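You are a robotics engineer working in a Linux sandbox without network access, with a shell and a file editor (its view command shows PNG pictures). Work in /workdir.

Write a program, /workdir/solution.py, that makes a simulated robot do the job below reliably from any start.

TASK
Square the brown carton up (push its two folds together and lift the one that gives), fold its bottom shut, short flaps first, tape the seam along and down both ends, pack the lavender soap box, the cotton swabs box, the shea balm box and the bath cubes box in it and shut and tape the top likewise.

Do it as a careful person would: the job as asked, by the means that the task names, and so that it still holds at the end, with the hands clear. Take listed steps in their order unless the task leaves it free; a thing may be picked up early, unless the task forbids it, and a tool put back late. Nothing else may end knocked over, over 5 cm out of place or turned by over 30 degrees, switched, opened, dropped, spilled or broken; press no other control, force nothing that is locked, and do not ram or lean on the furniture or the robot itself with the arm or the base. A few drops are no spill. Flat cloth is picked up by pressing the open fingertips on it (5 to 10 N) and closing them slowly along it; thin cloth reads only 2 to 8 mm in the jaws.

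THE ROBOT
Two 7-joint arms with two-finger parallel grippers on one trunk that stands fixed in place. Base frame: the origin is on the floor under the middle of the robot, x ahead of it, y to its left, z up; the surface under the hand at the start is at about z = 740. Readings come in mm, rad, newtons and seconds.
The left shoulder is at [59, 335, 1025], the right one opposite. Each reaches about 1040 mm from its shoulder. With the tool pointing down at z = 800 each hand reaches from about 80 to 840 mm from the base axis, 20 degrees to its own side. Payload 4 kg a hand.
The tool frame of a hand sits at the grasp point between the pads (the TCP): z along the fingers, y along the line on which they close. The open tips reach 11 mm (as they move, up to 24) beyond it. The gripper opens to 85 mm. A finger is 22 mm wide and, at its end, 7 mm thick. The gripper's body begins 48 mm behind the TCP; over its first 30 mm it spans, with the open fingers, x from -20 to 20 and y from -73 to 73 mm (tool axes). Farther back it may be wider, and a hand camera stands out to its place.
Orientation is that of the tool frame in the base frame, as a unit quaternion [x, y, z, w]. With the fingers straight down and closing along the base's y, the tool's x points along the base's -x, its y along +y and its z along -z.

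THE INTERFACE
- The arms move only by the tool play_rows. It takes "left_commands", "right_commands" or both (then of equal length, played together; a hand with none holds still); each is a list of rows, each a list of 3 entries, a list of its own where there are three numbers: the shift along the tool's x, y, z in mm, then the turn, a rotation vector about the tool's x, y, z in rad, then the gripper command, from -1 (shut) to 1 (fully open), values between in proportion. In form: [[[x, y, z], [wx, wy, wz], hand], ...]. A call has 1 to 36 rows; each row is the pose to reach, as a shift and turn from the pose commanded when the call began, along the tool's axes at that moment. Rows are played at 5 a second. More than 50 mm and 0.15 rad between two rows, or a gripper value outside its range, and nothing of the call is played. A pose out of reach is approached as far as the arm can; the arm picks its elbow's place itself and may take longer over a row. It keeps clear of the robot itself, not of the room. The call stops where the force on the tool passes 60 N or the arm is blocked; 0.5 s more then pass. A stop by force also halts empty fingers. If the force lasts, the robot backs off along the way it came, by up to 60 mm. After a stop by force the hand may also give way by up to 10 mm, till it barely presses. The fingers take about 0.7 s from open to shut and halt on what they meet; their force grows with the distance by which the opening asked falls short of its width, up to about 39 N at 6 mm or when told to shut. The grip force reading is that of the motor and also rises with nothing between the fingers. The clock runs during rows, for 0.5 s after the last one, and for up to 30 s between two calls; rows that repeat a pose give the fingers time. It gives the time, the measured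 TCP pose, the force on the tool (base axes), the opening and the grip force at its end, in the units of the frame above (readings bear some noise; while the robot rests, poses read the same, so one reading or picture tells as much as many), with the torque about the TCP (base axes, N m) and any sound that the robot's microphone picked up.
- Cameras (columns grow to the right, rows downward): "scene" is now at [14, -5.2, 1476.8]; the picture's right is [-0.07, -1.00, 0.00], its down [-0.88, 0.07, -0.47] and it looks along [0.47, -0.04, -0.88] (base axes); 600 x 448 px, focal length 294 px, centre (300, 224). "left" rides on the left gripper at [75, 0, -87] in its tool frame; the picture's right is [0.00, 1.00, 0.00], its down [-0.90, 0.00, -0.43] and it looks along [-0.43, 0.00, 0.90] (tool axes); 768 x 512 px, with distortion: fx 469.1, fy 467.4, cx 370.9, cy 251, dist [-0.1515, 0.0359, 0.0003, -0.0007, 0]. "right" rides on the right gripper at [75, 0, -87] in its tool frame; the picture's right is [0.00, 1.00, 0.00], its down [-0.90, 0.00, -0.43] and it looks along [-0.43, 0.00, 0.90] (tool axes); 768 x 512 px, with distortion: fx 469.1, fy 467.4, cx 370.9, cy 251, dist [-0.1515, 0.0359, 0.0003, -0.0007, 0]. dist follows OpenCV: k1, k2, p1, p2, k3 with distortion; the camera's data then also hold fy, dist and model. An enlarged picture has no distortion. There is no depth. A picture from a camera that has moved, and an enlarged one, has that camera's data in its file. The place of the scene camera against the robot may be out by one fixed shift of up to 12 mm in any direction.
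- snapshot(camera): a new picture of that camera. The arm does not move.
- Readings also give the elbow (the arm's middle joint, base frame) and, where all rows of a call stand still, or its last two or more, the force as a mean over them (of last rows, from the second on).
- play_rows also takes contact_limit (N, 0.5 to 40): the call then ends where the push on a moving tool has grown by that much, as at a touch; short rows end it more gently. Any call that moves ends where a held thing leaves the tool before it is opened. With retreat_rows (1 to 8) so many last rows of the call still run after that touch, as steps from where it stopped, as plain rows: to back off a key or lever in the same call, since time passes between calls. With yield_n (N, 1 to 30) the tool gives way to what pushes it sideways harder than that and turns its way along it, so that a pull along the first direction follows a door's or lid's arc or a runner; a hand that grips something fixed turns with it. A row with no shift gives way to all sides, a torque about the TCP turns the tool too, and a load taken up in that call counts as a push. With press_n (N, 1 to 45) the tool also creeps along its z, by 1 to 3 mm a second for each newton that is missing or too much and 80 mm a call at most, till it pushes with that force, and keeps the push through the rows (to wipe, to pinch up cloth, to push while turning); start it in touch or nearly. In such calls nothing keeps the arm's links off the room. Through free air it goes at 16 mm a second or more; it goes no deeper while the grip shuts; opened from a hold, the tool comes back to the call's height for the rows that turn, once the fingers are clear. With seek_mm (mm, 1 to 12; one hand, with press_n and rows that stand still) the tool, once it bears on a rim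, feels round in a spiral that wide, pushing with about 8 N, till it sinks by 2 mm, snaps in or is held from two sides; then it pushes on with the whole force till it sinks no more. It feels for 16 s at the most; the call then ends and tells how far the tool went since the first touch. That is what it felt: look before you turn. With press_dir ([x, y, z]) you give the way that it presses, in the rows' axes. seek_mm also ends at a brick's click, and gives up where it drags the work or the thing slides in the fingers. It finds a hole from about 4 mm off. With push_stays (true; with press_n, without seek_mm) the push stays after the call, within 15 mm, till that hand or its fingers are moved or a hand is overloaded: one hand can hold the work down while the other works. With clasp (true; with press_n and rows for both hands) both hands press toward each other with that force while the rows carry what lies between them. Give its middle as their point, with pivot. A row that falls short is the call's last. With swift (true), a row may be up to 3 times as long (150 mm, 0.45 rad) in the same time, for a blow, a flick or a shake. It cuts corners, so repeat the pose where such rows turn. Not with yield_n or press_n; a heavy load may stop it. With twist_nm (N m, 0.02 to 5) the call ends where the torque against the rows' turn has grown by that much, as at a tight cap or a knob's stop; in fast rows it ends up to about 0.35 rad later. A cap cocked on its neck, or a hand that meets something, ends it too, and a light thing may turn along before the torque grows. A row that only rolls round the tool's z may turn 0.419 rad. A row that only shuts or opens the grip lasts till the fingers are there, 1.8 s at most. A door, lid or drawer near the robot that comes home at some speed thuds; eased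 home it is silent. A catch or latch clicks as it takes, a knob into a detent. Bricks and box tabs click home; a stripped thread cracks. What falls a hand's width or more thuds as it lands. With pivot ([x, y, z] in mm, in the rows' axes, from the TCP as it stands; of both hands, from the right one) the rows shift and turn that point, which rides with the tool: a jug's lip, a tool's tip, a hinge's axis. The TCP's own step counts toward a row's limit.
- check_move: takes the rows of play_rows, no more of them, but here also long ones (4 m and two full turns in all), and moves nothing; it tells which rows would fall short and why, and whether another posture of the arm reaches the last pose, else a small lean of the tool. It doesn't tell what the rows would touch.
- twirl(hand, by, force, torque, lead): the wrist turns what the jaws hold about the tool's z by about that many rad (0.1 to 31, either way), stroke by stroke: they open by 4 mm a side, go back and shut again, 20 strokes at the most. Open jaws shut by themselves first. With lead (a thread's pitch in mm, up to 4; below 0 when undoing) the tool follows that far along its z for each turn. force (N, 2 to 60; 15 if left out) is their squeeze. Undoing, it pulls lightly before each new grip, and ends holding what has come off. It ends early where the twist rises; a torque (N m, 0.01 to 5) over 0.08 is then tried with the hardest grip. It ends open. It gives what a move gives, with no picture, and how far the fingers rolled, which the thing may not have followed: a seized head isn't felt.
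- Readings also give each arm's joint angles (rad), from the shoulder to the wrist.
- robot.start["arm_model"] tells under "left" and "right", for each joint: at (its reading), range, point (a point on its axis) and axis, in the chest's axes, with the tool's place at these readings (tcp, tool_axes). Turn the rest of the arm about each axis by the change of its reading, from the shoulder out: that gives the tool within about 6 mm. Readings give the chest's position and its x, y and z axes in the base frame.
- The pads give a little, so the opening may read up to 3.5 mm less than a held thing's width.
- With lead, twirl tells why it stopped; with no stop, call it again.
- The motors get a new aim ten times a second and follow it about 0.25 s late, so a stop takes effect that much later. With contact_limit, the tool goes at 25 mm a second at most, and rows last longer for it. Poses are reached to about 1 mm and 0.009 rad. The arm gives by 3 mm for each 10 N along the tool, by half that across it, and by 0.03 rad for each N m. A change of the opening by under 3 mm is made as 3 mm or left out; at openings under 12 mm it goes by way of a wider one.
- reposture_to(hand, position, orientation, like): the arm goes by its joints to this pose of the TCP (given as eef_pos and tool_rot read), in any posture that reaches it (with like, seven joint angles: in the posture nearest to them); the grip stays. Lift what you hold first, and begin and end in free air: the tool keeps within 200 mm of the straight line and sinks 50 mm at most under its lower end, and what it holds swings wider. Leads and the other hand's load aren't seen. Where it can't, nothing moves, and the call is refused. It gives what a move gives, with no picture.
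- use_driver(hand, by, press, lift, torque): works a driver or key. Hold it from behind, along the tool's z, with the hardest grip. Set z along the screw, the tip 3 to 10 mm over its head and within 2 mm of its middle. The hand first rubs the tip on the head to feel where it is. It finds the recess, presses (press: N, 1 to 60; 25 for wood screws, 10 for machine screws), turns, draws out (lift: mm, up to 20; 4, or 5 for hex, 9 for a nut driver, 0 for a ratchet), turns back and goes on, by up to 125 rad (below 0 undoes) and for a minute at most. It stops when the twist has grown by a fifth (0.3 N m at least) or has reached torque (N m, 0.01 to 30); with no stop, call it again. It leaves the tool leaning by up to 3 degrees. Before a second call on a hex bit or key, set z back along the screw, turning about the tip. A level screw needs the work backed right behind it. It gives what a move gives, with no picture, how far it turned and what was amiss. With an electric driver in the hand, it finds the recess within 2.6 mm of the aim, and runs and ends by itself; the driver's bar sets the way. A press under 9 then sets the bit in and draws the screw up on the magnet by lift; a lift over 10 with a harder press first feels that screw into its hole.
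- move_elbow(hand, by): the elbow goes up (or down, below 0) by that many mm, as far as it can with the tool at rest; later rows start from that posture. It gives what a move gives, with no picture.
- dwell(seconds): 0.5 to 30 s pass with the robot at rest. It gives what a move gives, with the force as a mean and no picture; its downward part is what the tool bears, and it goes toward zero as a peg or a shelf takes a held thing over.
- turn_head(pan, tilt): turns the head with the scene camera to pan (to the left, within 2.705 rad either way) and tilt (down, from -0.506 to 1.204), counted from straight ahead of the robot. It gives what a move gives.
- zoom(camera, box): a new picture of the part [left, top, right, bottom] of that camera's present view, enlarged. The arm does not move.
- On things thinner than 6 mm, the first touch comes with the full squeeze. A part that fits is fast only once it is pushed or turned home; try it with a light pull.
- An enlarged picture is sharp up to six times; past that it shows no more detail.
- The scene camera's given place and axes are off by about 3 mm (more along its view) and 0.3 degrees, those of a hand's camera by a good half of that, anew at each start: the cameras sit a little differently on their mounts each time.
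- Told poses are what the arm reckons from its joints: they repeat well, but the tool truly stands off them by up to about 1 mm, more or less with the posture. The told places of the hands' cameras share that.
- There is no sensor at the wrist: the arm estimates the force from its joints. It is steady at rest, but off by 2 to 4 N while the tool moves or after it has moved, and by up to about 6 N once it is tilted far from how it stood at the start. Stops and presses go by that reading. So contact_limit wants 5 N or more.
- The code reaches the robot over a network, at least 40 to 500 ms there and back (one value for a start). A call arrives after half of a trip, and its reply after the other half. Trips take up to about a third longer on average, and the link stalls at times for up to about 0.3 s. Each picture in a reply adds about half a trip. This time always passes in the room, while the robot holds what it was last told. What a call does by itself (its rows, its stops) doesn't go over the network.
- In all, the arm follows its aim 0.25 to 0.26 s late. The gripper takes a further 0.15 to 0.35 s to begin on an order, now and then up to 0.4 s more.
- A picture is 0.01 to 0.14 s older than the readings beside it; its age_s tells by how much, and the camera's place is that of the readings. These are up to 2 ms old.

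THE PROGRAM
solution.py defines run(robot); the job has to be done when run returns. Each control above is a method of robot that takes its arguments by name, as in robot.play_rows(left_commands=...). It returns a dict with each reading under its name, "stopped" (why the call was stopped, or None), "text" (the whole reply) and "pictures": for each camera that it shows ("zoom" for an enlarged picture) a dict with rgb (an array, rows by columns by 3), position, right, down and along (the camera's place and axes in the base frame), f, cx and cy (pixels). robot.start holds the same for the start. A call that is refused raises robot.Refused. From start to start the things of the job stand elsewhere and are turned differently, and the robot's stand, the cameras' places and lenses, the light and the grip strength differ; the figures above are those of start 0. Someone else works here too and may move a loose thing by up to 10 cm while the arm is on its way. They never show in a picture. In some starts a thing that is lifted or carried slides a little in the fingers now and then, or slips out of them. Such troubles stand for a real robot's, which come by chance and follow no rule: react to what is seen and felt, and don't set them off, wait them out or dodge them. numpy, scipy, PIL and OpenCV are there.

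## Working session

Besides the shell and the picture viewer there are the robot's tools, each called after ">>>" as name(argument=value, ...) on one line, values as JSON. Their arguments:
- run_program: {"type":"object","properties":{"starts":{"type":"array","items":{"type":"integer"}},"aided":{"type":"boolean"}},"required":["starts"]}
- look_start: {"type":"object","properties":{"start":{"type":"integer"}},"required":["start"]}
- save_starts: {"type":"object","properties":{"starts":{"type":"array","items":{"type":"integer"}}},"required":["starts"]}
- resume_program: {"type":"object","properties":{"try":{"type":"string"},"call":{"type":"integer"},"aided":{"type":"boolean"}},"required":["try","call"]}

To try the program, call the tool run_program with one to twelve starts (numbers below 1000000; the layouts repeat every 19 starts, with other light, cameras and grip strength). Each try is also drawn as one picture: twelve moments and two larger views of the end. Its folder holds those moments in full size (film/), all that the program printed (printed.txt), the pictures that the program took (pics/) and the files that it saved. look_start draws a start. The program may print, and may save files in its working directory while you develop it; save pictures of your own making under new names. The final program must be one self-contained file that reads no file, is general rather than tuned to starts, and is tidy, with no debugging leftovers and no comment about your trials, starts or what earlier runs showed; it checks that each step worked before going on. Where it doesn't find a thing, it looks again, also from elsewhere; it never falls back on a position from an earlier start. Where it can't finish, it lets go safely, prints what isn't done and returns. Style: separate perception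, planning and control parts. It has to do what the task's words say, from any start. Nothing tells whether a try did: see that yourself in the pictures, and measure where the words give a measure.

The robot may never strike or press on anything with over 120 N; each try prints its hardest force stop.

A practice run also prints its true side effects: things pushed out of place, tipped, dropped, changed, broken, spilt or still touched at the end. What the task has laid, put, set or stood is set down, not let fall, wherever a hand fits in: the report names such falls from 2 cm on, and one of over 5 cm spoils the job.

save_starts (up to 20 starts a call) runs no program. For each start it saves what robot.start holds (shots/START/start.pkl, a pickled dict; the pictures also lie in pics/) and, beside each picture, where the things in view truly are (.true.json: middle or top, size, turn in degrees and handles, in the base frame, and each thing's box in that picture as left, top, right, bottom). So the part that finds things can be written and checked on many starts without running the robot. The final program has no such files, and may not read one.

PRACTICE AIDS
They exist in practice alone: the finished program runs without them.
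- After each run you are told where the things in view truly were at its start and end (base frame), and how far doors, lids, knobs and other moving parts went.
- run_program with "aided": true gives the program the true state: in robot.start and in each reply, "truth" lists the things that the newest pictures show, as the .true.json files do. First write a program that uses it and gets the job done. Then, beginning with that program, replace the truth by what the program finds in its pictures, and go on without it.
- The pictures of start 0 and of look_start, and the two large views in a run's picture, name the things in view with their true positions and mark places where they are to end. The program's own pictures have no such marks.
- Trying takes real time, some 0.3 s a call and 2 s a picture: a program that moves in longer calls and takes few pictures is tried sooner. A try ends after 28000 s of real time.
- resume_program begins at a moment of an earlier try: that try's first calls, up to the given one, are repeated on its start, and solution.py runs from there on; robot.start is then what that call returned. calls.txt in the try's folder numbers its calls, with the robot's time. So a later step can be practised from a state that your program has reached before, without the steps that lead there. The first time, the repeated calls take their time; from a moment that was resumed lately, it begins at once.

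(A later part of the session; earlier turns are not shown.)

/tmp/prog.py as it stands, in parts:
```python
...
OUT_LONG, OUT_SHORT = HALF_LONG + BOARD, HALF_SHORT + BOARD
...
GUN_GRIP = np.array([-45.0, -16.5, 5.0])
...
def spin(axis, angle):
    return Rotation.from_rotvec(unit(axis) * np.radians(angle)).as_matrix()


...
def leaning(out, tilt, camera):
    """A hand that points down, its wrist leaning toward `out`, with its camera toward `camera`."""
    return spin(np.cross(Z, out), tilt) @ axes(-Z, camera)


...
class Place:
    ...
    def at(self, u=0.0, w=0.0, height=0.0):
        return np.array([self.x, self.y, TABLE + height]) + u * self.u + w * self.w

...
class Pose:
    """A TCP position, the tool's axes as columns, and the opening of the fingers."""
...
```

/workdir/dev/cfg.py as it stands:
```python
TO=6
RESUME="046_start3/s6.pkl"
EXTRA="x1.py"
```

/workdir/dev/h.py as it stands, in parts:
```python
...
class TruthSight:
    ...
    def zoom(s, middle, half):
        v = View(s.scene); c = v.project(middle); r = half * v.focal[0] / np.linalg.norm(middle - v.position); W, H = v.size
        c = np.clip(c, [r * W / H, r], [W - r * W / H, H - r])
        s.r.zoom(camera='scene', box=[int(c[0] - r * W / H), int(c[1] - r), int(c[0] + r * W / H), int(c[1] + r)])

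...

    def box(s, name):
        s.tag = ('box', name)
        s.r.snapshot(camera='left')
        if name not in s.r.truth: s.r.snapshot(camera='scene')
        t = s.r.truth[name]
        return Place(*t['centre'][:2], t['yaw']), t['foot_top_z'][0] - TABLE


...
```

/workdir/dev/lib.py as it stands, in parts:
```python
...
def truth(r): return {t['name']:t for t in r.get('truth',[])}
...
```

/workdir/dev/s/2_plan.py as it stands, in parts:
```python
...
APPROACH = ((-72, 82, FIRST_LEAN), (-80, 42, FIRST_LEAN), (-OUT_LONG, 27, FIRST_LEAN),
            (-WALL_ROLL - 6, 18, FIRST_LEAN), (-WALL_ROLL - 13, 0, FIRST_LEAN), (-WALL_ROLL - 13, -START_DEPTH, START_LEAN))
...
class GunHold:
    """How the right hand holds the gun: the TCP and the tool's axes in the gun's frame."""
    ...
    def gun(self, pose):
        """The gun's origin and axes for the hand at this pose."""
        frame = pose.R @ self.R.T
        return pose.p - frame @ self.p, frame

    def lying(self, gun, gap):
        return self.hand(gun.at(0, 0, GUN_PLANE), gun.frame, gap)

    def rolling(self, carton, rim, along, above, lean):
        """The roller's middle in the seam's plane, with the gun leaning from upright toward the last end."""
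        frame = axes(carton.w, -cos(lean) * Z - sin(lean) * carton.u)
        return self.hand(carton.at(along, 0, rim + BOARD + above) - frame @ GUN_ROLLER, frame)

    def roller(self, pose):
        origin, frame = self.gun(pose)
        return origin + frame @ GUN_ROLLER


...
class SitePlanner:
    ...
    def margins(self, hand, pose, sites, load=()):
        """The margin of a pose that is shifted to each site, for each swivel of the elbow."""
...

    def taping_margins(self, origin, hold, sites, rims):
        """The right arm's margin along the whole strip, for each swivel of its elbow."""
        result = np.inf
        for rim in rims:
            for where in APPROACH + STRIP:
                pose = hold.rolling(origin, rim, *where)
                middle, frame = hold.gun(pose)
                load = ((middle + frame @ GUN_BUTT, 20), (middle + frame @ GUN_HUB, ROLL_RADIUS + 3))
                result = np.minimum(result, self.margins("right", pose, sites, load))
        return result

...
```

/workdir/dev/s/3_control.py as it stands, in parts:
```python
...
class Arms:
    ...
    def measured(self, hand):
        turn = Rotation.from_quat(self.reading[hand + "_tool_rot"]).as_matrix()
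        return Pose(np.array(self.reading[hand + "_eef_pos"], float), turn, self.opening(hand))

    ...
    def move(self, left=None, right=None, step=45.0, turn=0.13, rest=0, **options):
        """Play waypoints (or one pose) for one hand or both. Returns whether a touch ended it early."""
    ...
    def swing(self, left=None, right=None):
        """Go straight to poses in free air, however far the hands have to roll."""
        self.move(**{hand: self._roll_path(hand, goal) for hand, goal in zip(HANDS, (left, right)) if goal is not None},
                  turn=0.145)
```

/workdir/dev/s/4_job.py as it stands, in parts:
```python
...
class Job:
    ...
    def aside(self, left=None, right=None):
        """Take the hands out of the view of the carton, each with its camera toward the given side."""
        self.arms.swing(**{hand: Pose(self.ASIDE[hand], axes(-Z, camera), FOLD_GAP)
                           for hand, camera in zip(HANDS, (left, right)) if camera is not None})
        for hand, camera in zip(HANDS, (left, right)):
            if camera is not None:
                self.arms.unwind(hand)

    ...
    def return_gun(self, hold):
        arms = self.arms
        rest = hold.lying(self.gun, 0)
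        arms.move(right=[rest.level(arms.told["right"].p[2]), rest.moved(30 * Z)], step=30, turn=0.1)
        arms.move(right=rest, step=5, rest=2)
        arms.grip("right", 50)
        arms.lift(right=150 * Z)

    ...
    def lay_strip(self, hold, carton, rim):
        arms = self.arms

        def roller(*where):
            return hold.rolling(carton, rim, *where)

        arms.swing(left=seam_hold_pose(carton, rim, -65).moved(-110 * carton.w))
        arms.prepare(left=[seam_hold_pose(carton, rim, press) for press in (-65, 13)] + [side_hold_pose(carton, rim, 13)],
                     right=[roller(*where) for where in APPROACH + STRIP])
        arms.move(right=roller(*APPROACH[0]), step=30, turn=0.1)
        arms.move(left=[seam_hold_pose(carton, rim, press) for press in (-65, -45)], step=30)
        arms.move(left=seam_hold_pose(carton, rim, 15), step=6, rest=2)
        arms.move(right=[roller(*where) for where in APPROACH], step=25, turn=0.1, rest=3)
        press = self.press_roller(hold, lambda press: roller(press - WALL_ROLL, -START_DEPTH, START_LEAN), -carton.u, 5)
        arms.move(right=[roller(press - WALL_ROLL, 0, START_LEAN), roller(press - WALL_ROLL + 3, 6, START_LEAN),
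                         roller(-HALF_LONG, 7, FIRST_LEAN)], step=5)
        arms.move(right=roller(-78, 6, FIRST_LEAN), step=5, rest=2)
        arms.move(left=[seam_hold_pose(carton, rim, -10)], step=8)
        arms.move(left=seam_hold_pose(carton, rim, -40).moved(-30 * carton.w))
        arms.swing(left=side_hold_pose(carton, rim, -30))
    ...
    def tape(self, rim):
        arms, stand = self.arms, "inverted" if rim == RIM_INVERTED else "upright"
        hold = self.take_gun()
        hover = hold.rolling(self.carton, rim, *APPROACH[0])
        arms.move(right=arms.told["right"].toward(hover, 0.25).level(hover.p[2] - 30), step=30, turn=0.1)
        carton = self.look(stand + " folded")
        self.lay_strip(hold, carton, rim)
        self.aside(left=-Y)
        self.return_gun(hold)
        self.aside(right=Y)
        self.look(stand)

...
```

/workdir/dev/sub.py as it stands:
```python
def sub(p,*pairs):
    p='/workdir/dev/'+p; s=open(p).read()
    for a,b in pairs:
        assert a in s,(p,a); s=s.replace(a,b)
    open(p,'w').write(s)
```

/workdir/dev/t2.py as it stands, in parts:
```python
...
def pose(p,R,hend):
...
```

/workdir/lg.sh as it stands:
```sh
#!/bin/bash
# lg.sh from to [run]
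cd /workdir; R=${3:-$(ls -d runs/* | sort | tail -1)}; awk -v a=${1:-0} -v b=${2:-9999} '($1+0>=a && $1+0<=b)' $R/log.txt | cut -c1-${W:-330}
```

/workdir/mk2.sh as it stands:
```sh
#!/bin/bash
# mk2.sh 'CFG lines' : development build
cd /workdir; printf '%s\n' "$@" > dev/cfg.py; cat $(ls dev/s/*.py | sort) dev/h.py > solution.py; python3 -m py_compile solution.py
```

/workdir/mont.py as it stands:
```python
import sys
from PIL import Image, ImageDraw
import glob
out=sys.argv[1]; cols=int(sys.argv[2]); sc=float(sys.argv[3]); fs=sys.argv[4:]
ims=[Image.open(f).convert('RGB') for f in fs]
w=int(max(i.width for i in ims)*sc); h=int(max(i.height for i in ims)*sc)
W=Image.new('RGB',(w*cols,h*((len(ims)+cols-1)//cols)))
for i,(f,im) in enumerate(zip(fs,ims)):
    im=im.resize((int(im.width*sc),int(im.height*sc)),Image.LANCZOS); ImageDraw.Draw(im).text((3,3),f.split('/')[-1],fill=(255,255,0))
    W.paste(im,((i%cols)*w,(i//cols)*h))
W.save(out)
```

View /tmp/v.png

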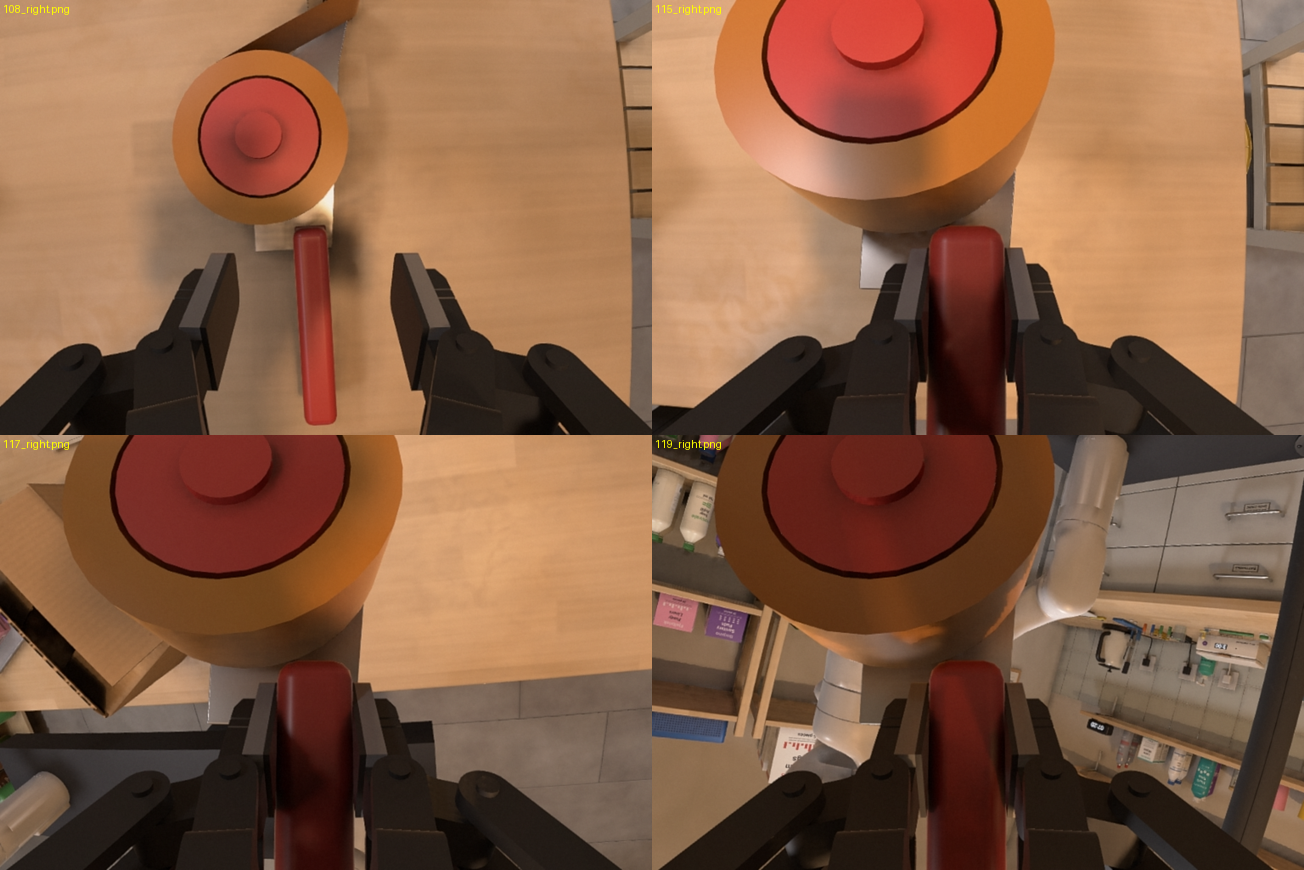

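```bash
cd /workdir && cat > /tmp/e.py <<'EOF'
exec(open('dev/sub.py').read())
sub('h.py',('''    def box(s, name):''','''    def held_gun(s, hold):
        s.tag = ('held', hold.p, hold.R)
        s.r.snapshot(camera='right')
        t, m = s.r.truth['red tape gun'], s.r.job.arms.measured('right')
        c, h = m.R.T @ (t['centre'] - m.p), m.R.T @ (t['handles'][0] - m.p)
        tilt = np.degrees(np.arctan2((c - h)[2], (c - h)[0])); R = leaning(-X, tilt, X)
        p = -R @ c; p[1] = GUN_GRIP[1]
        print('held', p, round(tilt, 1))
        return GunHold(p, R)

    def box(s, name):'''))
sub('s/4_job.py',
('''        arms.move(right=roller(*APPROACH[0]), step=30, turn=0.1)
        arms.move(left=[seam''','''        arms.move(right=roller(*APPROACH[0]), step=30, turn=0.1)
        hold = self.sight.held_gun(hold)
        arms.move(left=[seam'''),
('''        hover = hold.rolling(self.carton, rim, *APPROACH[0])
''','''        hold = self.sight.held_gun(hold)
        hover = hold.rolling(self.carton, rim, *APPROACH[0])
'''),
('''        self.return_gun(hold)
''','''        self.return_gun(self.sight.held_gun(hold))
'''),
('''        rest = hold.lying(self.gun, 0)
''','''        rest = self.planner.gun_rest(self.gun, hold)
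'''))
sub('s/2_plan.py',
('''    def taping_margins(''','''    def gun_rest(self, gun, hold):
        """The hand's pose for laying the gun down; where that tilt is out of reach, the table turns it in the fingers."""
        rest = hold.lying(gun, 0)
        while rest.R[:, 2] @ gun.u > 0.05 and self.margins("right", rest, np.zeros((1, 3))).max() < 0.1:
            rest = replace(rest, R=spin(gun.w, 3) @ rest.R)
        return rest

    def taping_margins('''))
EOF
python3 /tmp/e.py
cat > dev/x1.py <<'EOF'
c=job.carton
job.sight.zoom(c.at(OUT_LONG,0,150),80)
arms.swing(left=Pose(c.at(-OUT_LONG-60,-40,260),leaning(-c.u,25,-c.u),85)); robot.snapshot(camera='left'); job.aside(left=-Y)
EOF
./mk2.sh TO=7 'RESUME="046_start3/s6.pkl"' 'EXTRA="x1.py"'
```

```text
(no output)
```

>>> resume_program(try="046_start3", call=75, aided=true)

```text
start 3: the program ran to its end; ended at 331 s after 52 calls; force stops 0; side effects: none; picture: runs/052_start3/film.png
truly, at the start (base frame, mm): brown carton middle [440.0, -125.0, 742.0], turned -90.0 degrees; lavender soap box middle [481.0, 181.0, 761.0], turned 29.0 degrees; brown carton inside top [395.0, -125.0, 818.0], turned -90.0 degrees; cotton swabs box middle [495.0, 339.0, 764.0], turned 29.0 degrees; shea balm box middle [559.0, 226.0, 764.0], turned 29.0 degrees; bath cubes box middle [417.0, 295.0, 762.0], turned 29.0 degrees; grey goods tray middle [488.0, 260.0, 746.0], turned 29.0 degrees; brown carton left wall middle [440.0, -90.0, 748.0], turned to 2.0 degrees (shut 90.0, open 0.0); brown carton left bottom flap middle [355.0, -90.0, 748.0], turned to 0.0 degrees (shut 90.0, open 0.0); brown carton left top flap middle [525.0, -90.0, 748.0], turned to 0.0 degrees (shut 90.0, open 0.0);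 brown carton front bottom flap middle [351.0, -125.0, 742.0], turned to 0.0 degrees (shut 90.0, open 0.0); brown carton front top flap middle [529.0, -125.0, 742.0], turned to 0.0 degrees (shut 90.0, open 0.0); brown carton back wall middle [440.0, -275.0, 751.0], turned to 178.0 degrees (shut 90.0, open 0.0); brown carton back bottom flap middle [351.0, -275.0, 751.0], turned to 0.0 degrees (shut 90.0, open 0.0); brown carton back top flap middle [529.0, -275.0, 751.0], turned to 0.0 degrees (shut 90.0, open 0.0); carton leaflet middle [770.0, -180.0, 873.0], turned -90.0 degrees
truly, at the end (base frame, mm): brown carton middle [415.0, -26.0, 866.0], turned -144.0 degrees; lavender soap box middle [481.0, 181.0, 761.0], turned 29.0 degrees; brown carton inside top [460.0, -89.0, 911.0], turned -144.0 degrees; cotton swabs box middle [495.0, 339.0, 764.0], turned 29.0 degrees; shea balm box middle [559.0, 226.0, 764.0], turned 29.0 degrees; bath cubes box middle [417.0, 295.0, 762.0], turned 29.0 degrees; red tape gun middle [462.0, -519.0, 769.0], turned 0.0 degrees; brown carton front bottom flap middle [437.0, -58.0, 917.0], turned to 90.3 degrees (shut 90.0, open 0.0); brown carton left bottom flap middle [520.0, -46.0, 913.0], turned to 90.0 degrees (shut 90.0, open 0.0); grey goods tray middle [488.0, 260.0, 746.0], turned 29.0 degrees; brown carton left wall middle [551.0, -24.0, 866.0], turned to 89.9 degrees (shut 90.0, open 0.0); brown carton front top flap middle [415.0, -27.0, 778.0], turned to 0.9 degrees (shut 90.0, open 0.0); brown carton back bottom flap middle [482.0, -121.0, 917.0], turned to 90.2 degrees (shut 90.0, open 0.0); brown carton right bottom flap middle [400.0, -132.0, 913.0], turned to 90.0 degrees (shut 90.0, open 0.0); brown carton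 left top flap middle [551.0, -24.0, 782.0], turned to 0.0 degrees (shut 90.0, open 0.0); brown carton right wall middle [369.0, -154.0, 866.0], turned to 89.9 degrees (shut 90.0, open 0.0)
truly, parts that move: brown carton left wall turns from 90 (shut) to 0 (open) degrees: 2 at the start, 2 to 89.9 on the way, 89.9 at the end; brown carton left bottom flap turns from 90 (shut) to 0 (open) degrees: 0 at the start, 0 to 90 on the way, 90 at the end; brown carton left top flap turns from 90 (shut) to 0 (open) degrees: 0 at the start, 0 to 0 on the way, 0 at the end; brown carton front bottom flap turns from 90 (shut) to 0 (open) degrees: 0 at the start, 0 to 90.3 on the way, 90.3 at the end; brown carton front top flap turns from 90 (shut) to 0 (open) degrees: 0 at the start, -0.5 to 1.9 on the way, 0.9 at the end; brown carton back wall turns from 90 (shut) to 0 (open) degrees: 178 at the start, 90.1 to 178 on the way, 90.1 at the end; brown carton back bottom flap turns from 90 (shut) to 0 (open) degrees: 0 at the start, 0 to 90.3 on the way, 90.2 at the end; brown carton back top flap turns from 90 (shut) to 0 (open) degrees: 0 at the start, 0 to 3.4 on the way, 1.5 at the end
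held [-45.3 -16.5   5.3] 24.3
inverted folded: off [-0.9 -1.2] -0.2 BBF=43 FBF=48 LBF=86 RBF=86 BTF=1 FTF=1 RTF=0 BW=90 RW=89
held [-44.6 -16.5   5.5] 25.4
PRESS 5.0 3.3
PRESS 7.4 4.6
PRESS 5.0 4.0
PRESS 6.8 4.6
PRESS 8.0 5.2
held [-45.9 -16.5   4.5] 25.0
inverted: off [-0.6  1.7] 0.1 BBF=90 FBF=90 LBF=90 RBF=90 FTF=0 BW=90 LW=89 RW=89
== s7 call 123 308s tape the bottom
```

```bash
cd /workdir && cat > lgs.sh <<'EOF'
#!/bin/bash
W=400 ./lg.sh "$@" | sed 's/ q [-0-9.,]*//g; s/<[a-z_]*:[0-9]*//; s/; the commanded pose.*//; s/ play / /; s/stopped in row/stop/; s/the held thing left the tool/left/' | cut -c1-${C:-170}
EOF
chmod +x lgs.sh; ./lgs.sh 90 125; python3 mont.py /tmp/v.png 2 0.9 $(ls runs/052_start3/pics/*zoom.png | tail -1) $(ls runs/052_start3/pics/*left.png | tail -1)
```

```text
90 236s lay_strip:1103 |l 414,-120,985 e -0.3,-0.5,0.3 F -1,0,0
91 240s lay_strip:1104 |l 415,-121,936 e 0.0,-1.6,11.2 F -1,0,13
92 245s lay_strip:1105 |r 573,-13,1050 e -0.4,0.2,-0.6 F -4,0,-2 op 22.0/41 T -0.56,-0.23,-0.49
93 247s press_roller:1083 |r 561,-22,1051 e 1.9,0.8,0.5 F -0,2,-2 op 22.0/41 T -0.08,-0.66,-0.53
94 249s press_roller:1083 |r 559,-24,1051 e 2.1,0.9,0.9 F 0,4,-2 op 22.0/40 T 0.08,-0.84,-0.46
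95 253s lay_strip:1107 |r 538,-39,1118 e 0.5,0.0,1.0 F -0,1,0 op 22.0/41 T -0.11,-0.28,-0.46 ## heard: rip, rip, rip
96 256s lay_strip:1109 |r 511,-58,1120 e -0.4,-0.0,4.1 F -3,2,6 op 22.0/40 T -0.19,-0.28,-0.54 ## heard: rip
97 258s lay_strip:1110 |l 415,-119,948 e 0.0,0.0,0.0 F -0,0,-0 ## stop 4 (left hand): left
98 259s lay_strip:1110 |l 415,-119,950 e 0.0,0.2,0.4 F -0,-1,-1 |r 512,-57,1120 e 0.6,0.5,4.1 F -4,1,7 op 22.0/41 T -0.29,-0.31,-0.58
99 260s lay_strip:1111 |l 398,-94,981 e 0.1,0.8,0.6 F -1,2,-0
100 264s lay_strip:1112 |l 422,-36,971 e -0.1,1.1,-0.3 F -1,2,1
101 268s lay_strip:1113 |l 422,-40,936 e -0.6,-2.9,9.6 F -3,-1,20 op 74.9/8
102 274s lay_strip:1114 |r 349,-173,1116 e 1.2,0.6,3.1 F -1,1,10 op 22.0/41 T -0.02,-0.52,-0.39 ## heard: rip, rip, rip, rip, rip
103 276s lay_strip:1115 |r 318,-194,1106 e -0.1,0.1,-0.8 F -3,1,-3 op 22.0/41 T -0.37,0.05,-0.49
104 279s lay_strip:1116 |r 248,-243,1049 e -0.4,1.1,-1.7 F -2,1,-2 op 22.0/41 T -0.69,0.09,-0.34
105 281s press_roller:1083 |r 253,-239,1048 e -2.2,0.3,-2.0 F -7,-4,-1 op 22.0/41 T -1.04,0.53,-0.64 ## heard: rip
106 283s press_roller:1083 |r 255,-238,1048 e -2.2,-0.1,-2.1 F -9,-4,-2 op 22.0/41 T -0.98,0.67,-0.64
107 285s press_roller:1083 |r 255,-238,1048 e -2.8,-0.4,-2.4 F -9,-5,-2 op 22.0/41 T -1.02,0.73,-0.60
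108 289s lay_strip:1118 |r 256,-237,998 e -2.0,0.3,-2.4 F -9,-3,-3 op 22.4/41 T -1.23,0.83,-0.53 ## heard: rip
109 291s lay_strip:1121 |r 272,-226,1015 e -1.9,-0.3,-2.4 F -8,-3,-3 op 22.4/41 T -1.19,0.70,-0.56
110 293s lay_strip:1121 |r 281,-219,1023 e -2.5,-0.1,-1.9 F -9,-4,-1 op 22.4/40 T -0.96,0.52,-0.49 ## heard: snap
111 295s lay_strip:1124 |r 259,-236,1033 e 0.3,0.5,-1.5 F -4,0,-1 op 22.4/40 T -0.70,0.07,-0.60
112 296s lay_strip:1125 |r 259,-236,1124 e 0.1,0.1,-1.7 F -3,0,-3 op 22.4/41 T -0.38,0.08,-0.51
113 298s lay_strip:1126 |l 422,-37,950 e 0.0,0.0,0.0 F -3,1,-0 ## stop 4 (left hand): left
114 299s lay_strip:1126 |l 422,-37,954 e -0.2,-0.1,0.9 F -1,-1,0 |r 259,-236,1125 e -0.2,0.5,-0.5 F -4,1,-3 op 22.4/40 T -0.42,0.15,-0.64
115 300s lay_strip:1127 |l 405,-12,1023 e -0.3,0.3,0.0 F -2,1,-0
116 303s aside:857 |l 429,210,1035 e -1.3,0.1,-0.4 F -2,-1,0
117 0s snap tape:1138 BBF=90 FBF=90 LBF=90 RBF=90 BTF=1 FTF=0 RTF=0 BW=90 RW=89 F[415.0, -26.0, 866.0] y-144.0 t90
118 310s return_gun:1073 |r 415,-536,804 e 0.6,-0.6,0.7 F 0,-2,-4 op 22.0/41 T -0.03,0.41,0.11
119 313s return_gun:1074 |r 416,-536,774 e 1.4,-0.1,0.8 F -0,-1,-3 op 22.0/41 T -0.07,0.44,0.11
120 316s return_gun:1075 |r 414,-535,774 e 0.2,0.2,-0.0 F -0,-1,2
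121 317s return_gun:1076 |r 414,-535,924 e 0.1,0.3,0.8 F 1,-1,0
122 321s aside:857 |r 430,-520,1036 e 0.1,0.3,0.6 F -0,-1,-0
123 0s zoom look:864 BBF=90 FBF=90 LBF=90 RBF=90 FTF=0 BW=90 LW=89 RW=89 F[415.0, -26.0, 866.0] y-144.0 t90
124 0s zoom  BBF=90 FBF=90 LBF=90 RBF=90 FTF=0 RTF=0 BW=90 RW=89 F[415.0, -26.0, 866.0] y-144.0 t90
125 326s  |l 577,45,1000 e -0.8,0.3,0.3 F -2,-0,-1
```

View /tmp/v.png

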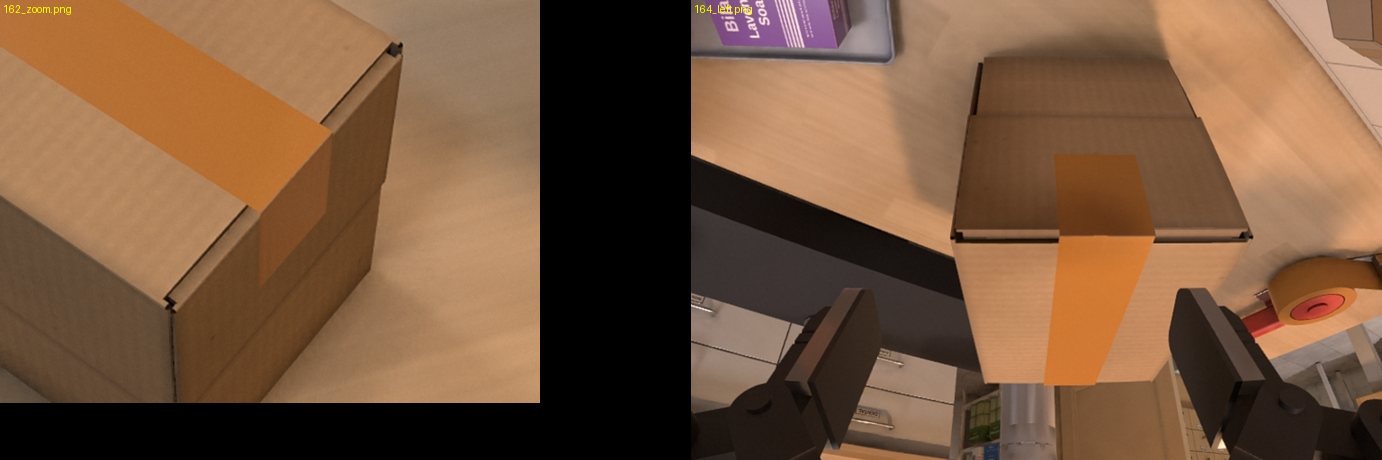

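```bash
cd /workdir
./mk2.sh TO=11 'RESUME="052_start3/s7.pkl"'
```

```text
(no output)
```

>>> resume_program(try="052_start3", call=123, aided=true)

```text
start 3: the program ran to its end; ended at 417 s after 41 calls; force stops 0; side effects: none; picture: runs/053_start3/film.png
truly, at the start (base frame, mm): brown carton middle [440.0, -125.0, 742.0], turned -90.0 degrees; lavender soap box middle [481.0, 181.0, 761.0], turned 29.0 degrees; brown carton inside top [395.0, -125.0, 818.0], turned -90.0 degrees; cotton swabs box middle [495.0, 339.0, 764.0], turned 29.0 degrees; shea balm box middle [559.0, 226.0, 764.0], turned 29.0 degrees; bath cubes box middle [417.0, 295.0, 762.0], turned 29.0 degrees; grey goods tray middle [488.0, 260.0, 746.0], turned 29.0 degrees; brown carton left wall middle [440.0, -90.0, 748.0], turned to 2.0 degrees (shut 90.0, open 0.0); brown carton left bottom flap middle [355.0, -90.0, 748.0], turned to 0.0 degrees (shut 90.0, open 0.0); brown carton left top flap middle [525.0, -90.0, 748.0], turned to 0.0 degrees (shut 90.0, open 0.0); brown carton front bottom flap middle [351.0, -125.0, 742.0], turned to 0.0 degrees (shut 90.0, open 0.0); brown carton front top flap middle [529.0, -125.0, 742.0], turned to 0.0 degrees (shut 90.0, open 0.0); brown carton back wall middle [440.0, -275.0, 751.0], turned to 178.0 degrees (shut 90.0, open 0.0); brown carton back bottom flap middle [351.0, -275.0, 751.0], turned to 0.0 degrees (shut 90.0, open 0.0); brown carton back top flap middle [529.0, -275.0, 751.0], turned to 0.0 degrees (shut 90.0, open 0.0); carton leaflet middle [770.0, -180.0, 873.0], turned -90.0 degrees
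truly, at the end (base frame, mm): brown carton middle [509.0, -199.0, 792.0], turned -140.0 degrees; lavender soap box middle [481.0, 181.0, 761.0], turned 29.0 degrees; cotton swabs box middle [495.0, 339.0, 764.0], turned 29.0 degrees; shea balm box middle [559.0, 226.0, 764.0], turned 29.0 degrees; bath cubes box middle [417.0, 295.0, 762.0], turned 29.0 degrees; red tape gun middle [462.0, -519.0, 769.0], turned 0.0 degrees; grey goods tray middle [488.0, 260.0, 746.0], turned 29.0 degrees; brown carton back top flap middle [411.0, -82.0, 881.0], turned to 1.2 degrees (shut 90.0, open 0.0); brown carton left top flap middle [545.0, -68.0, 877.0], turned to 0.0 degrees (shut 90.0, open 0.0); brown carton right top flap middle [374.0, -213.0, 877.0], turned to -0.0 degrees (shut 90.0, open 0.0); brown carton front top flap middle [509.0, -199.0, 881.0], turned to 0.0 degrees (shut 90.0, open 0.0); brown carton back wall middle [410.0, -82.0, 792.0], turned to 90.1 degrees (shut 90.0, open 0.0); brown carton left wall middle [545.0, -68.0, 792.0], turned to 89.9 degrees (shut 90.0, open 0.0); brown carton right wall middle [374.0, -212.0, 792.0], turned to 89.9 degrees (shut 90.0, open 0.0); brown carton left bottom flap middle [516.0, -93.0, 746.0], turned to 89.8 degrees (shut 90.0, open 0.0); brown carton right bottom flap middle [403.0, -188.0, 746.0], turned to 89.8 degrees (shut 90.0, open 0.0)
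truly, parts that move: brown carton left wall turns from 90 (shut) to 0 (open) degrees: 2 at the start, 2 to 89.9 on the way, 89.9 at the end; brown carton left bottom flap turns from 90 (shut) to 0 (open) degrees: 0 at the start, 0 to 90 on the way, 89.8 at the end; brown carton left top flap turns from 90 (shut) to 0 (open) degrees: 0 at the start, 0 to 0 on the way, 0 at the end; brown carton front bottom flap turns from 90 (shut) to 0 (open) degrees: 0 at the start, 0 to 90.3 on the way, 90.1 at the end; brown carton front top flap turns from 90 (shut) to 0 (open) degrees: 0 at the start, -0.5 to 1.9 on the way, 0 at the end; brown carton back wall turns from 90 (shut) to 0 (open) degrees: 178 at the start, 90.1 to 178 on the way, 90.1 at the end; brown carton back bottom flap turns from 90 (shut) to 0 (open) degrees: 0 at the start, 0 to 90.3 on the way, 90.1 at the end; brown carton back top flap turns from 90 (shut) to 0 (open) degrees: 0 at the start, 0 to 3.4 on the way, 1.2 at the end
inverted: off [0. 0.] 0.0 BBF=90 FBF=90 LBF=90 RBF=90 FTF=0 BW=90 LW=89 RW=89
== s8 call 132 37s place it for turning
inverted: off [0.  0.5] 0.3 BBF=90 FBF=90 LBF=89 RBF=89 FTF=0 LTF=0 RTF=0 BW=90 LW=89 RW=89
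== s9 call 143 81s lay it on its side
lying: off [-0. -1.] 0.0 BBF=90 FBF=90 LBF=89 RBF=89 FTF=0 LTF=0 RTF=0 LW=89 RW=89
== s10 call 154 128s stand it upright
upright open: off [-0.5 -1.5] -0.3 LBF=89 RBF=89 BTF=1 FTF=0 LTF=0 RTF=0 BW=90 LW=89 RW=89
== s11 call 164 164s place it for packing
```

View /workdir/runs/053_start3/film.png

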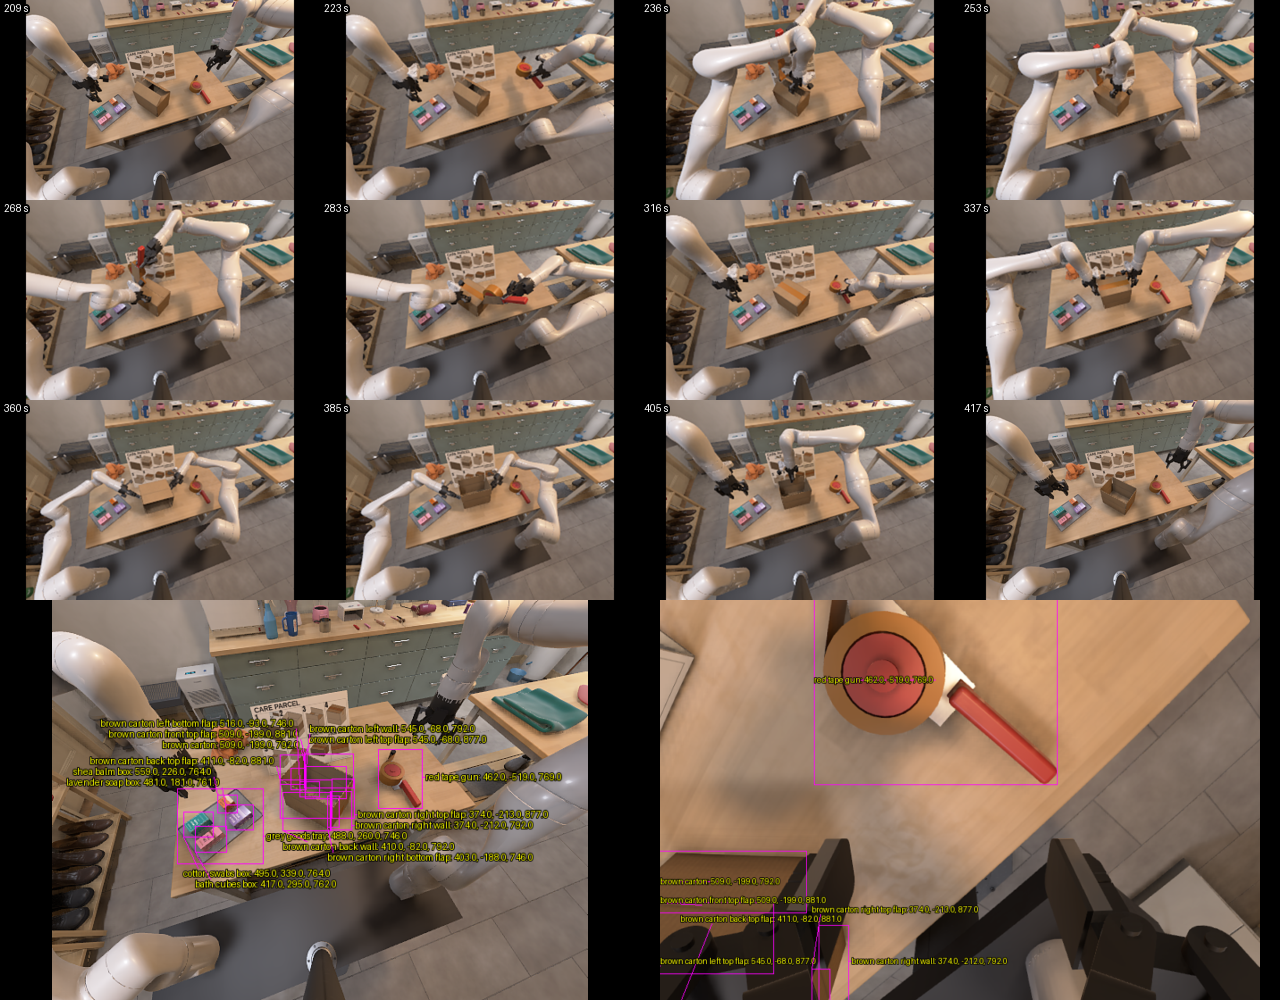

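```bash
cd /workdir && ./mk2.sh TO=14 'RESUME="053_start3/s11.pkl"'
```

```text
(no output)
```

>>> resume_program(try="053_start3", call=164, aided=true)

```text
start 3: the program ran to its end; ended at 699 s after 122 calls; force stops 0; side effects: none; picture: runs/054_start3/film.png
truly, at the start (base frame, mm): brown carton middle [440.0, -125.0, 742.0], turned -90.0 degrees; lavender soap box middle [481.0, 181.0, 761.0], turned 29.0 degrees; brown carton inside top [395.0, -125.0, 818.0], turned -90.0 degrees; cotton swabs box middle [495.0, 339.0, 764.0], turned 29.0 degrees; shea balm box middle [559.0, 226.0, 764.0], turned 29.0 degrees; bath cubes box middle [417.0, 295.0, 762.0], turned 29.0 degrees; grey goods tray middle [488.0, 260.0, 746.0], turned 29.0 degrees; brown carton left wall middle [440.0, -90.0, 748.0], turned to 2.0 degrees (shut 90.0, open 0.0); brown carton left bottom flap middle [355.0, -90.0, 748.0], turned to 0.0 degrees (shut 90.0, open 0.0); brown carton left top flap middle [525.0, -90.0, 748.0], turned to 0.0 degrees (shut 90.0, open 0.0); brown carton front bottom flap middle [351.0, -125.0, 742.0], turned to 0.0 degrees (shut 90.0, open 0.0); brown carton front top flap middle [529.0, -125.0, 742.0], turned to 0.0 degrees (shut 90.0, open 0.0); brown carton back wall middle [440.0, -275.0, 751.0], turned to 178.0 degrees (shut 90.0, open 0.0); brown carton back bottom flap middle [351.0, -275.0, 751.0], turned to 0.0 degrees (shut 90.0, open 0.0); brown carton back top flap middle [529.0, -275.0, 751.0], turned to 0.0 degrees (shut 90.0, open 0.0); carton leaflet middle [770.0, -180.0, 873.0], turned -90.0 degrees
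truly, at the end (base frame, mm): brown carton middle [510.0, -200.0, 792.0], turned -140.0 degrees; cotton swabs box middle [497.0, -109.0, 801.0], turned -50.0 degrees; shea balm box middle [560.0, 224.0, 764.0], turned 30.0 degrees; red tape gun middle [461.0, -517.0, 769.0], turned -1.0 degrees; grey goods tray middle [488.0, 260.0, 746.0], turned 29.0 degrees; brown carton left top flap middle [517.0, -93.0, 839.0], turned to 89.7 degrees (shut 90.0, open 0.0); brown carton back top flap middle [436.0, -112.0, 843.0], turned to 90.0 degrees (shut 90.0, open 0.0); brown carton back wall middle [411.0, -82.0, 792.0], turned to 90.1 degrees (shut 90.0, open 0.0); brown carton right top flap middle [404.0, -189.0, 839.0], turned to 89.7 degrees (shut 90.0, open 0.0); brown carton left wall middle [546.0, -69.0, 792.0], turned to 89.9 degrees (shut 90.0, open 0.0); brown carton right wall middle [375.0, -213.0, 792.0], turned to 89.9 degrees (shut 90.0, open 0.0); brown carton front top flap middle [486.0, -170.0, 843.0], turned to 90.0 degrees (shut 90.0, open 0.0)
truly, parts that move: brown carton left wall turns from 90 (shut) to 0 (open) degrees: 2 at the start, 2 to 89.9 on the way, 89.9 at the end; brown carton left bottom flap turns from 90 (shut) to 0 (open) degrees: 0 at the start, 0 to 89.8 on the way, 89.7 at the end; brown carton left top flap turns from 90 (shut) to 0 (open) degrees: 0 at the start, 0 to 89.8 on the way, 89.7 at the end; brown carton front bottom flap turns from 90 (shut) to 0 (open) degrees: 0 at the start, 0 to 90.3 on the way, 90 at the end; brown carton front top flap turns from 90 (shut) to 0 (open) degrees: 0 at the start, -0.1 to 90 on the way, 90 at the end; brown carton back wall turns from 90 (shut) to 0 (open) degrees: 178 at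 the start, 90.1 to 178 on the way, 90.1 at the end; brown carton back bottom flap turns from 90 (shut) to 0 (open) degrees: 0 at the start, 0 to 90.2 on the way, 90 at the end; brown carton back top flap turns from 90 (shut) to 0 (open) degrees: 0 at the start, 0 to 90 on the way, 90 at the end
upright open: off [ 0.4 -0.3] 0.1 BBF=90 LBF=89 BTF=1 FTF=0 LTF=0 RTF=0 BW=90 LW=89 RW=89
upright open: off [0. 0.] 0.0 BBF=90 LBF=89 BTF=1 FTF=0 LTF=0 RTF=0 BW=90 LW=89 RW=89
upright open: off [0. 0.] 0.0 BBF=90 LBF=89 BTF=1 FTF=0 LTF=0 RTF=0 BW=90 LW=89 RW=89
upright open: off [0. 0.] 0.0 BBF=90 LBF=89 BTF=1 FTF=0 LTF=0 RTF=0 BW=90 LW=89 RW=89
== s12 call 222 196s pack the four boxes
upright open: off [0. 0.] 0.0 BBF=90 LBF=89 BTF=1 FTF=0 LTF=0 RTF=0 BW=90 LW=89 RW=89
upright folded: off [-0.1  1.4] 0.0 BBF=90 LBF=89 RBF=89 BTF=44 FTF=43 LTF=86 RTF=86 BW=90 RW=89
== s13 call 240 314s fold the top shut
held [-44.6 -16.5   5.2] 25.5
upright folded: off [0. 0.] 0.0 BBF=90 LBF=89 RBF=89 BTF=44 FTF=43 LTF=86 RTF=86 BW=90 RW=89
held [-45.1 -16.5   4.8] 25.8
PRESS 5.0 2.7
PRESS 8.3 4.3
PRESS 5.0 3.1
PRESS 7.7 4.8
PRESS 8.8 4.1
PRESS 10.5 5.8
held [-45.2 -16.5   4.7] 25.9
upright: off [0. 0.] 0.0 BBF=90 RBF=89 BTF=90 FTF=90 LTF=89 RTF=89 BW=90 LW=89 RW=89
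== s14 call 286 594s tape the top
```

View /workdir/runs/054_start3/film.png

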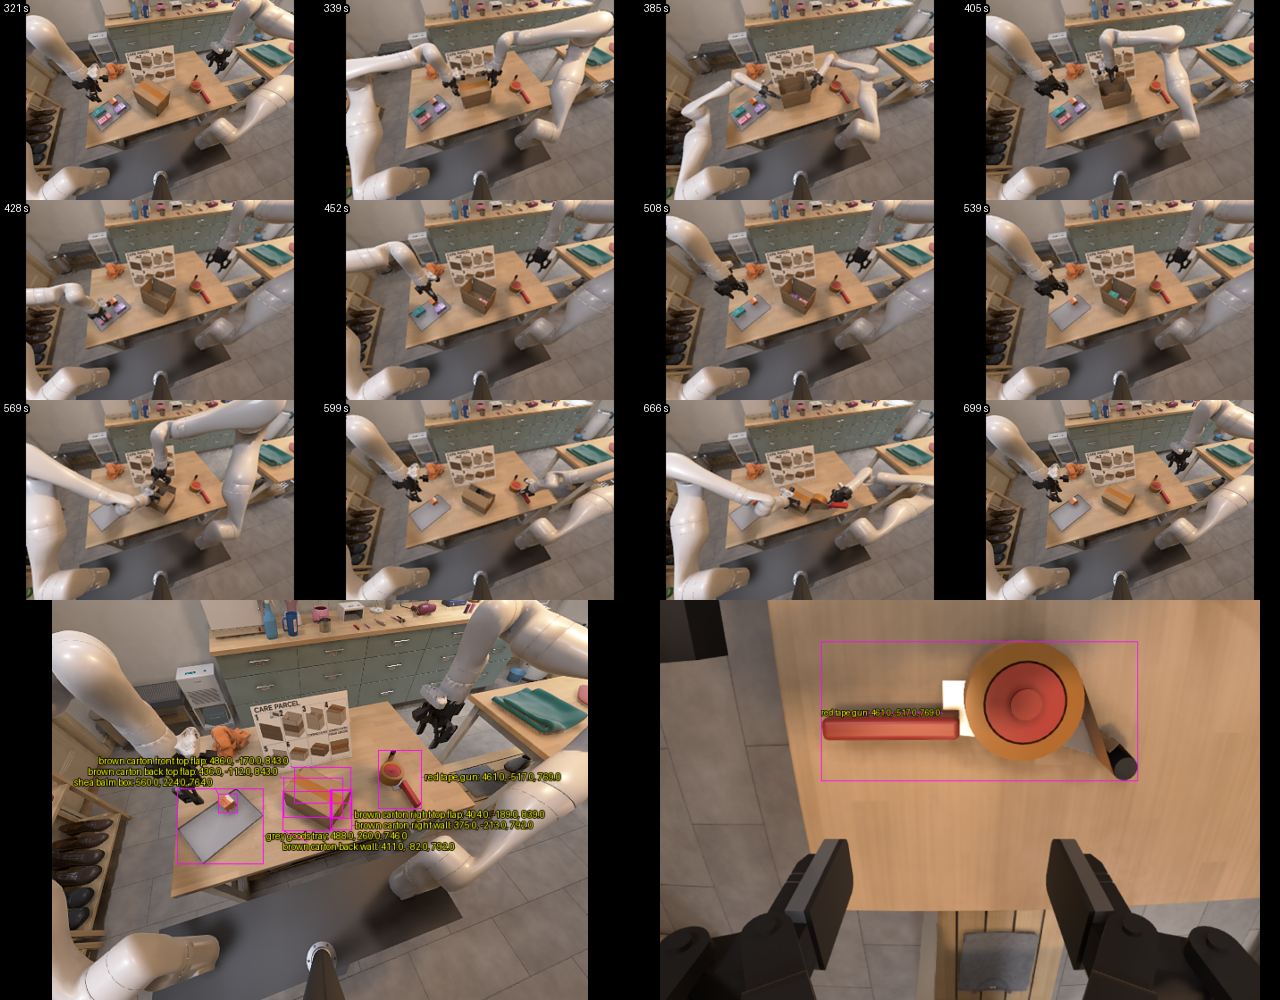

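```bash
cd /workdir && C=150 ./lgs.sh 165 222 | grep -v "zoom\|snap\|aside"
```

```text
168 423s pack_box:1149 |l 420,290,935 e -0.1,-0.1,-0.1 F -2,-0,-0
170 425s pack_box:1152 |l 419,290,819 e -0.6,-0.1,-0.4 F -1,-1,0
171 426s pack_box:1153 |l 419,290,784 e -0.9,0.0,-0.5 F -1,-0,1
172 428s pack_box:1154 |l 419,290,785 e -0.9,0.1,-0.1 F -3,-1,-0 op 41.2/11
173 431s pack_box:1157 |l 419,290,976 e -1.1,-0.1,-0.0 F -1,-0,-0 op 41.2/11
174 435s pack_box:1158 |l 425,-168,976 e -1.6,0.1,-0.2 F -1,0,-1 op 41.2/12
175 437s pack_box:1159 |l 426,-168,808 e -0.7,-0.5,0.3 F -3,-1,-1 op 41.2/12
176 440s pack_box:1160 |l 426,-167,788 e -0.4,0.5,0.2 F -2,-1,0 op 41.2/12
177 442s pack_box:1161 |l 426,-167,788 e -0.4,0.5,0.3 F -2,-1,1
178 444s pack_box:1162 |l 426,-168,976 e -0.4,0.2,0.3 F -1,-1,-1
182 452s pack_box:1149 |l 484,175,930 e -0.2,-0.7,-0.8 F -1,1,-0
184 454s pack_box:1152 |l 484,176,816 e -0.4,-0.2,-0.6 F -0,-0,1
185 455s pack_box:1153 |l 483,175,781 e -0.6,-0.6,-0.4 F -2,0,-0
186 458s pack_box:1154 |l 483,175,781 e -0.5,-0.4,-0.1 F -2,0,-1 op 56.0/20
187 460s pack_box:1157 |l 483,176,973 e -0.6,0.4,0.4 F -0,2,-2 op 56.0/20
188 464s pack_box:1158 |l 492,-112,972 e -0.2,0.3,0.0 F -0,-0,-2 op 56.0/20
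189 466s pack_box:1159 |l 492,-112,804 e -0.3,0.2,-0.5 F -1,-0,-0 op 56.0/20
190 469s pack_box:1160 |l 492,-112,784 e -0.7,0.2,0.1 F -1,-1,-1 op 56.0/20
191 471s pack_box:1161 |l 492,-112,784 e -0.7,0.2,0.1 F -1,-0,0
192 474s pack_box:1162 |l 492,-113,972 e -0.4,-0.4,0.1 F -1,2,-1
196 483s pack_box:1149 |l 561,221,937 e -0.6,0.2,-0.7 F -1,-1,1
198 484s pack_box:1152 |l 561,221,823 e -0.8,0.2,-0.5 F -2,1,-0
199 486s pack_box:1153 |l 561,221,788 e -0.8,-0.1,-0.1 F -1,-0,-1
200 488s pack_box:1154 |l 561,221,788 e -0.7,0.0,0.2 F -0,-0,-1 op 47.1/11
201 490s pack_box:1157 |l 561,221,884 e 0.0,0.0,0.0 F -1,1,-1 ## stop 4 (left hand): left
202 492s pack_box:1157 |l 561,221,979 e -0.5,0.3,0.3 F -1,0,-0 |r 430,-520,1035 e 0.1,0.5,0.4 F 0,-1,0
203 496s pack_box:1158 |l 426,-168,980 e -0.1,-0.3,0.8 F -0,0,-1
204 498s pack_box:1159 |l 427,-168,848 e 0.3,-0.0,0.7 F -2,0,-2
205 500s pack_box:1160 |l 427,-168,828 e 0.2,-0.2,0.7 F -1,2,-1
206 502s pack_box:1161 |l 427,-168,828 e 0.2,-0.2,0.9 F -1,2,-1
207 504s pack_box:1162 |l 427,-168,980 e 0.2,0.2,0.7 F -0,-1,-0
211 512s pack_box:1149 |l 498,334,937 e 0.5,0.6,-0.6 F -2,0,-2
213 514s pack_box:1152 |l 497,334,822 e -0.6,0.1,-0.5 F -1,-1,-0
214 515s pack_box:1153 |l 498,333,787 e -0.1,-0.7,-0.6 F -0,-0,-0
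215 517s pack_box:1154 |l 498,333,788 e -0.1,-0.5,-0.2 F -0,-0,0 op 49.2/7
216 520s pack_box:1157 |l 498,334,979 e -0.1,0.0,0.3 F -1,-1,-1 op 49.2/7
217 524s pack_box:1158 |l 492,-113,978 e -0.6,-0.8,-0.4 F -3,1,-4 op 49.2/8
218 526s pack_box:1159 |l 492,-112,845 e -0.4,0.0,-0.1 F 0,1,-1 op 49.2/7
219 528s pack_box:1160 |l 492,-112,825 e -0.4,-0.1,0.1 F -1,-0,-3 op 49.2/7
220 530s pack_box:1161 |l 492,-112,825 e -0.4,-0.2,0.1 F -1,-0,-2
221 533s pack_box:1162 |l 492,-112,980 e -0.9,-0.1,0.8 F -0,0,-0
```

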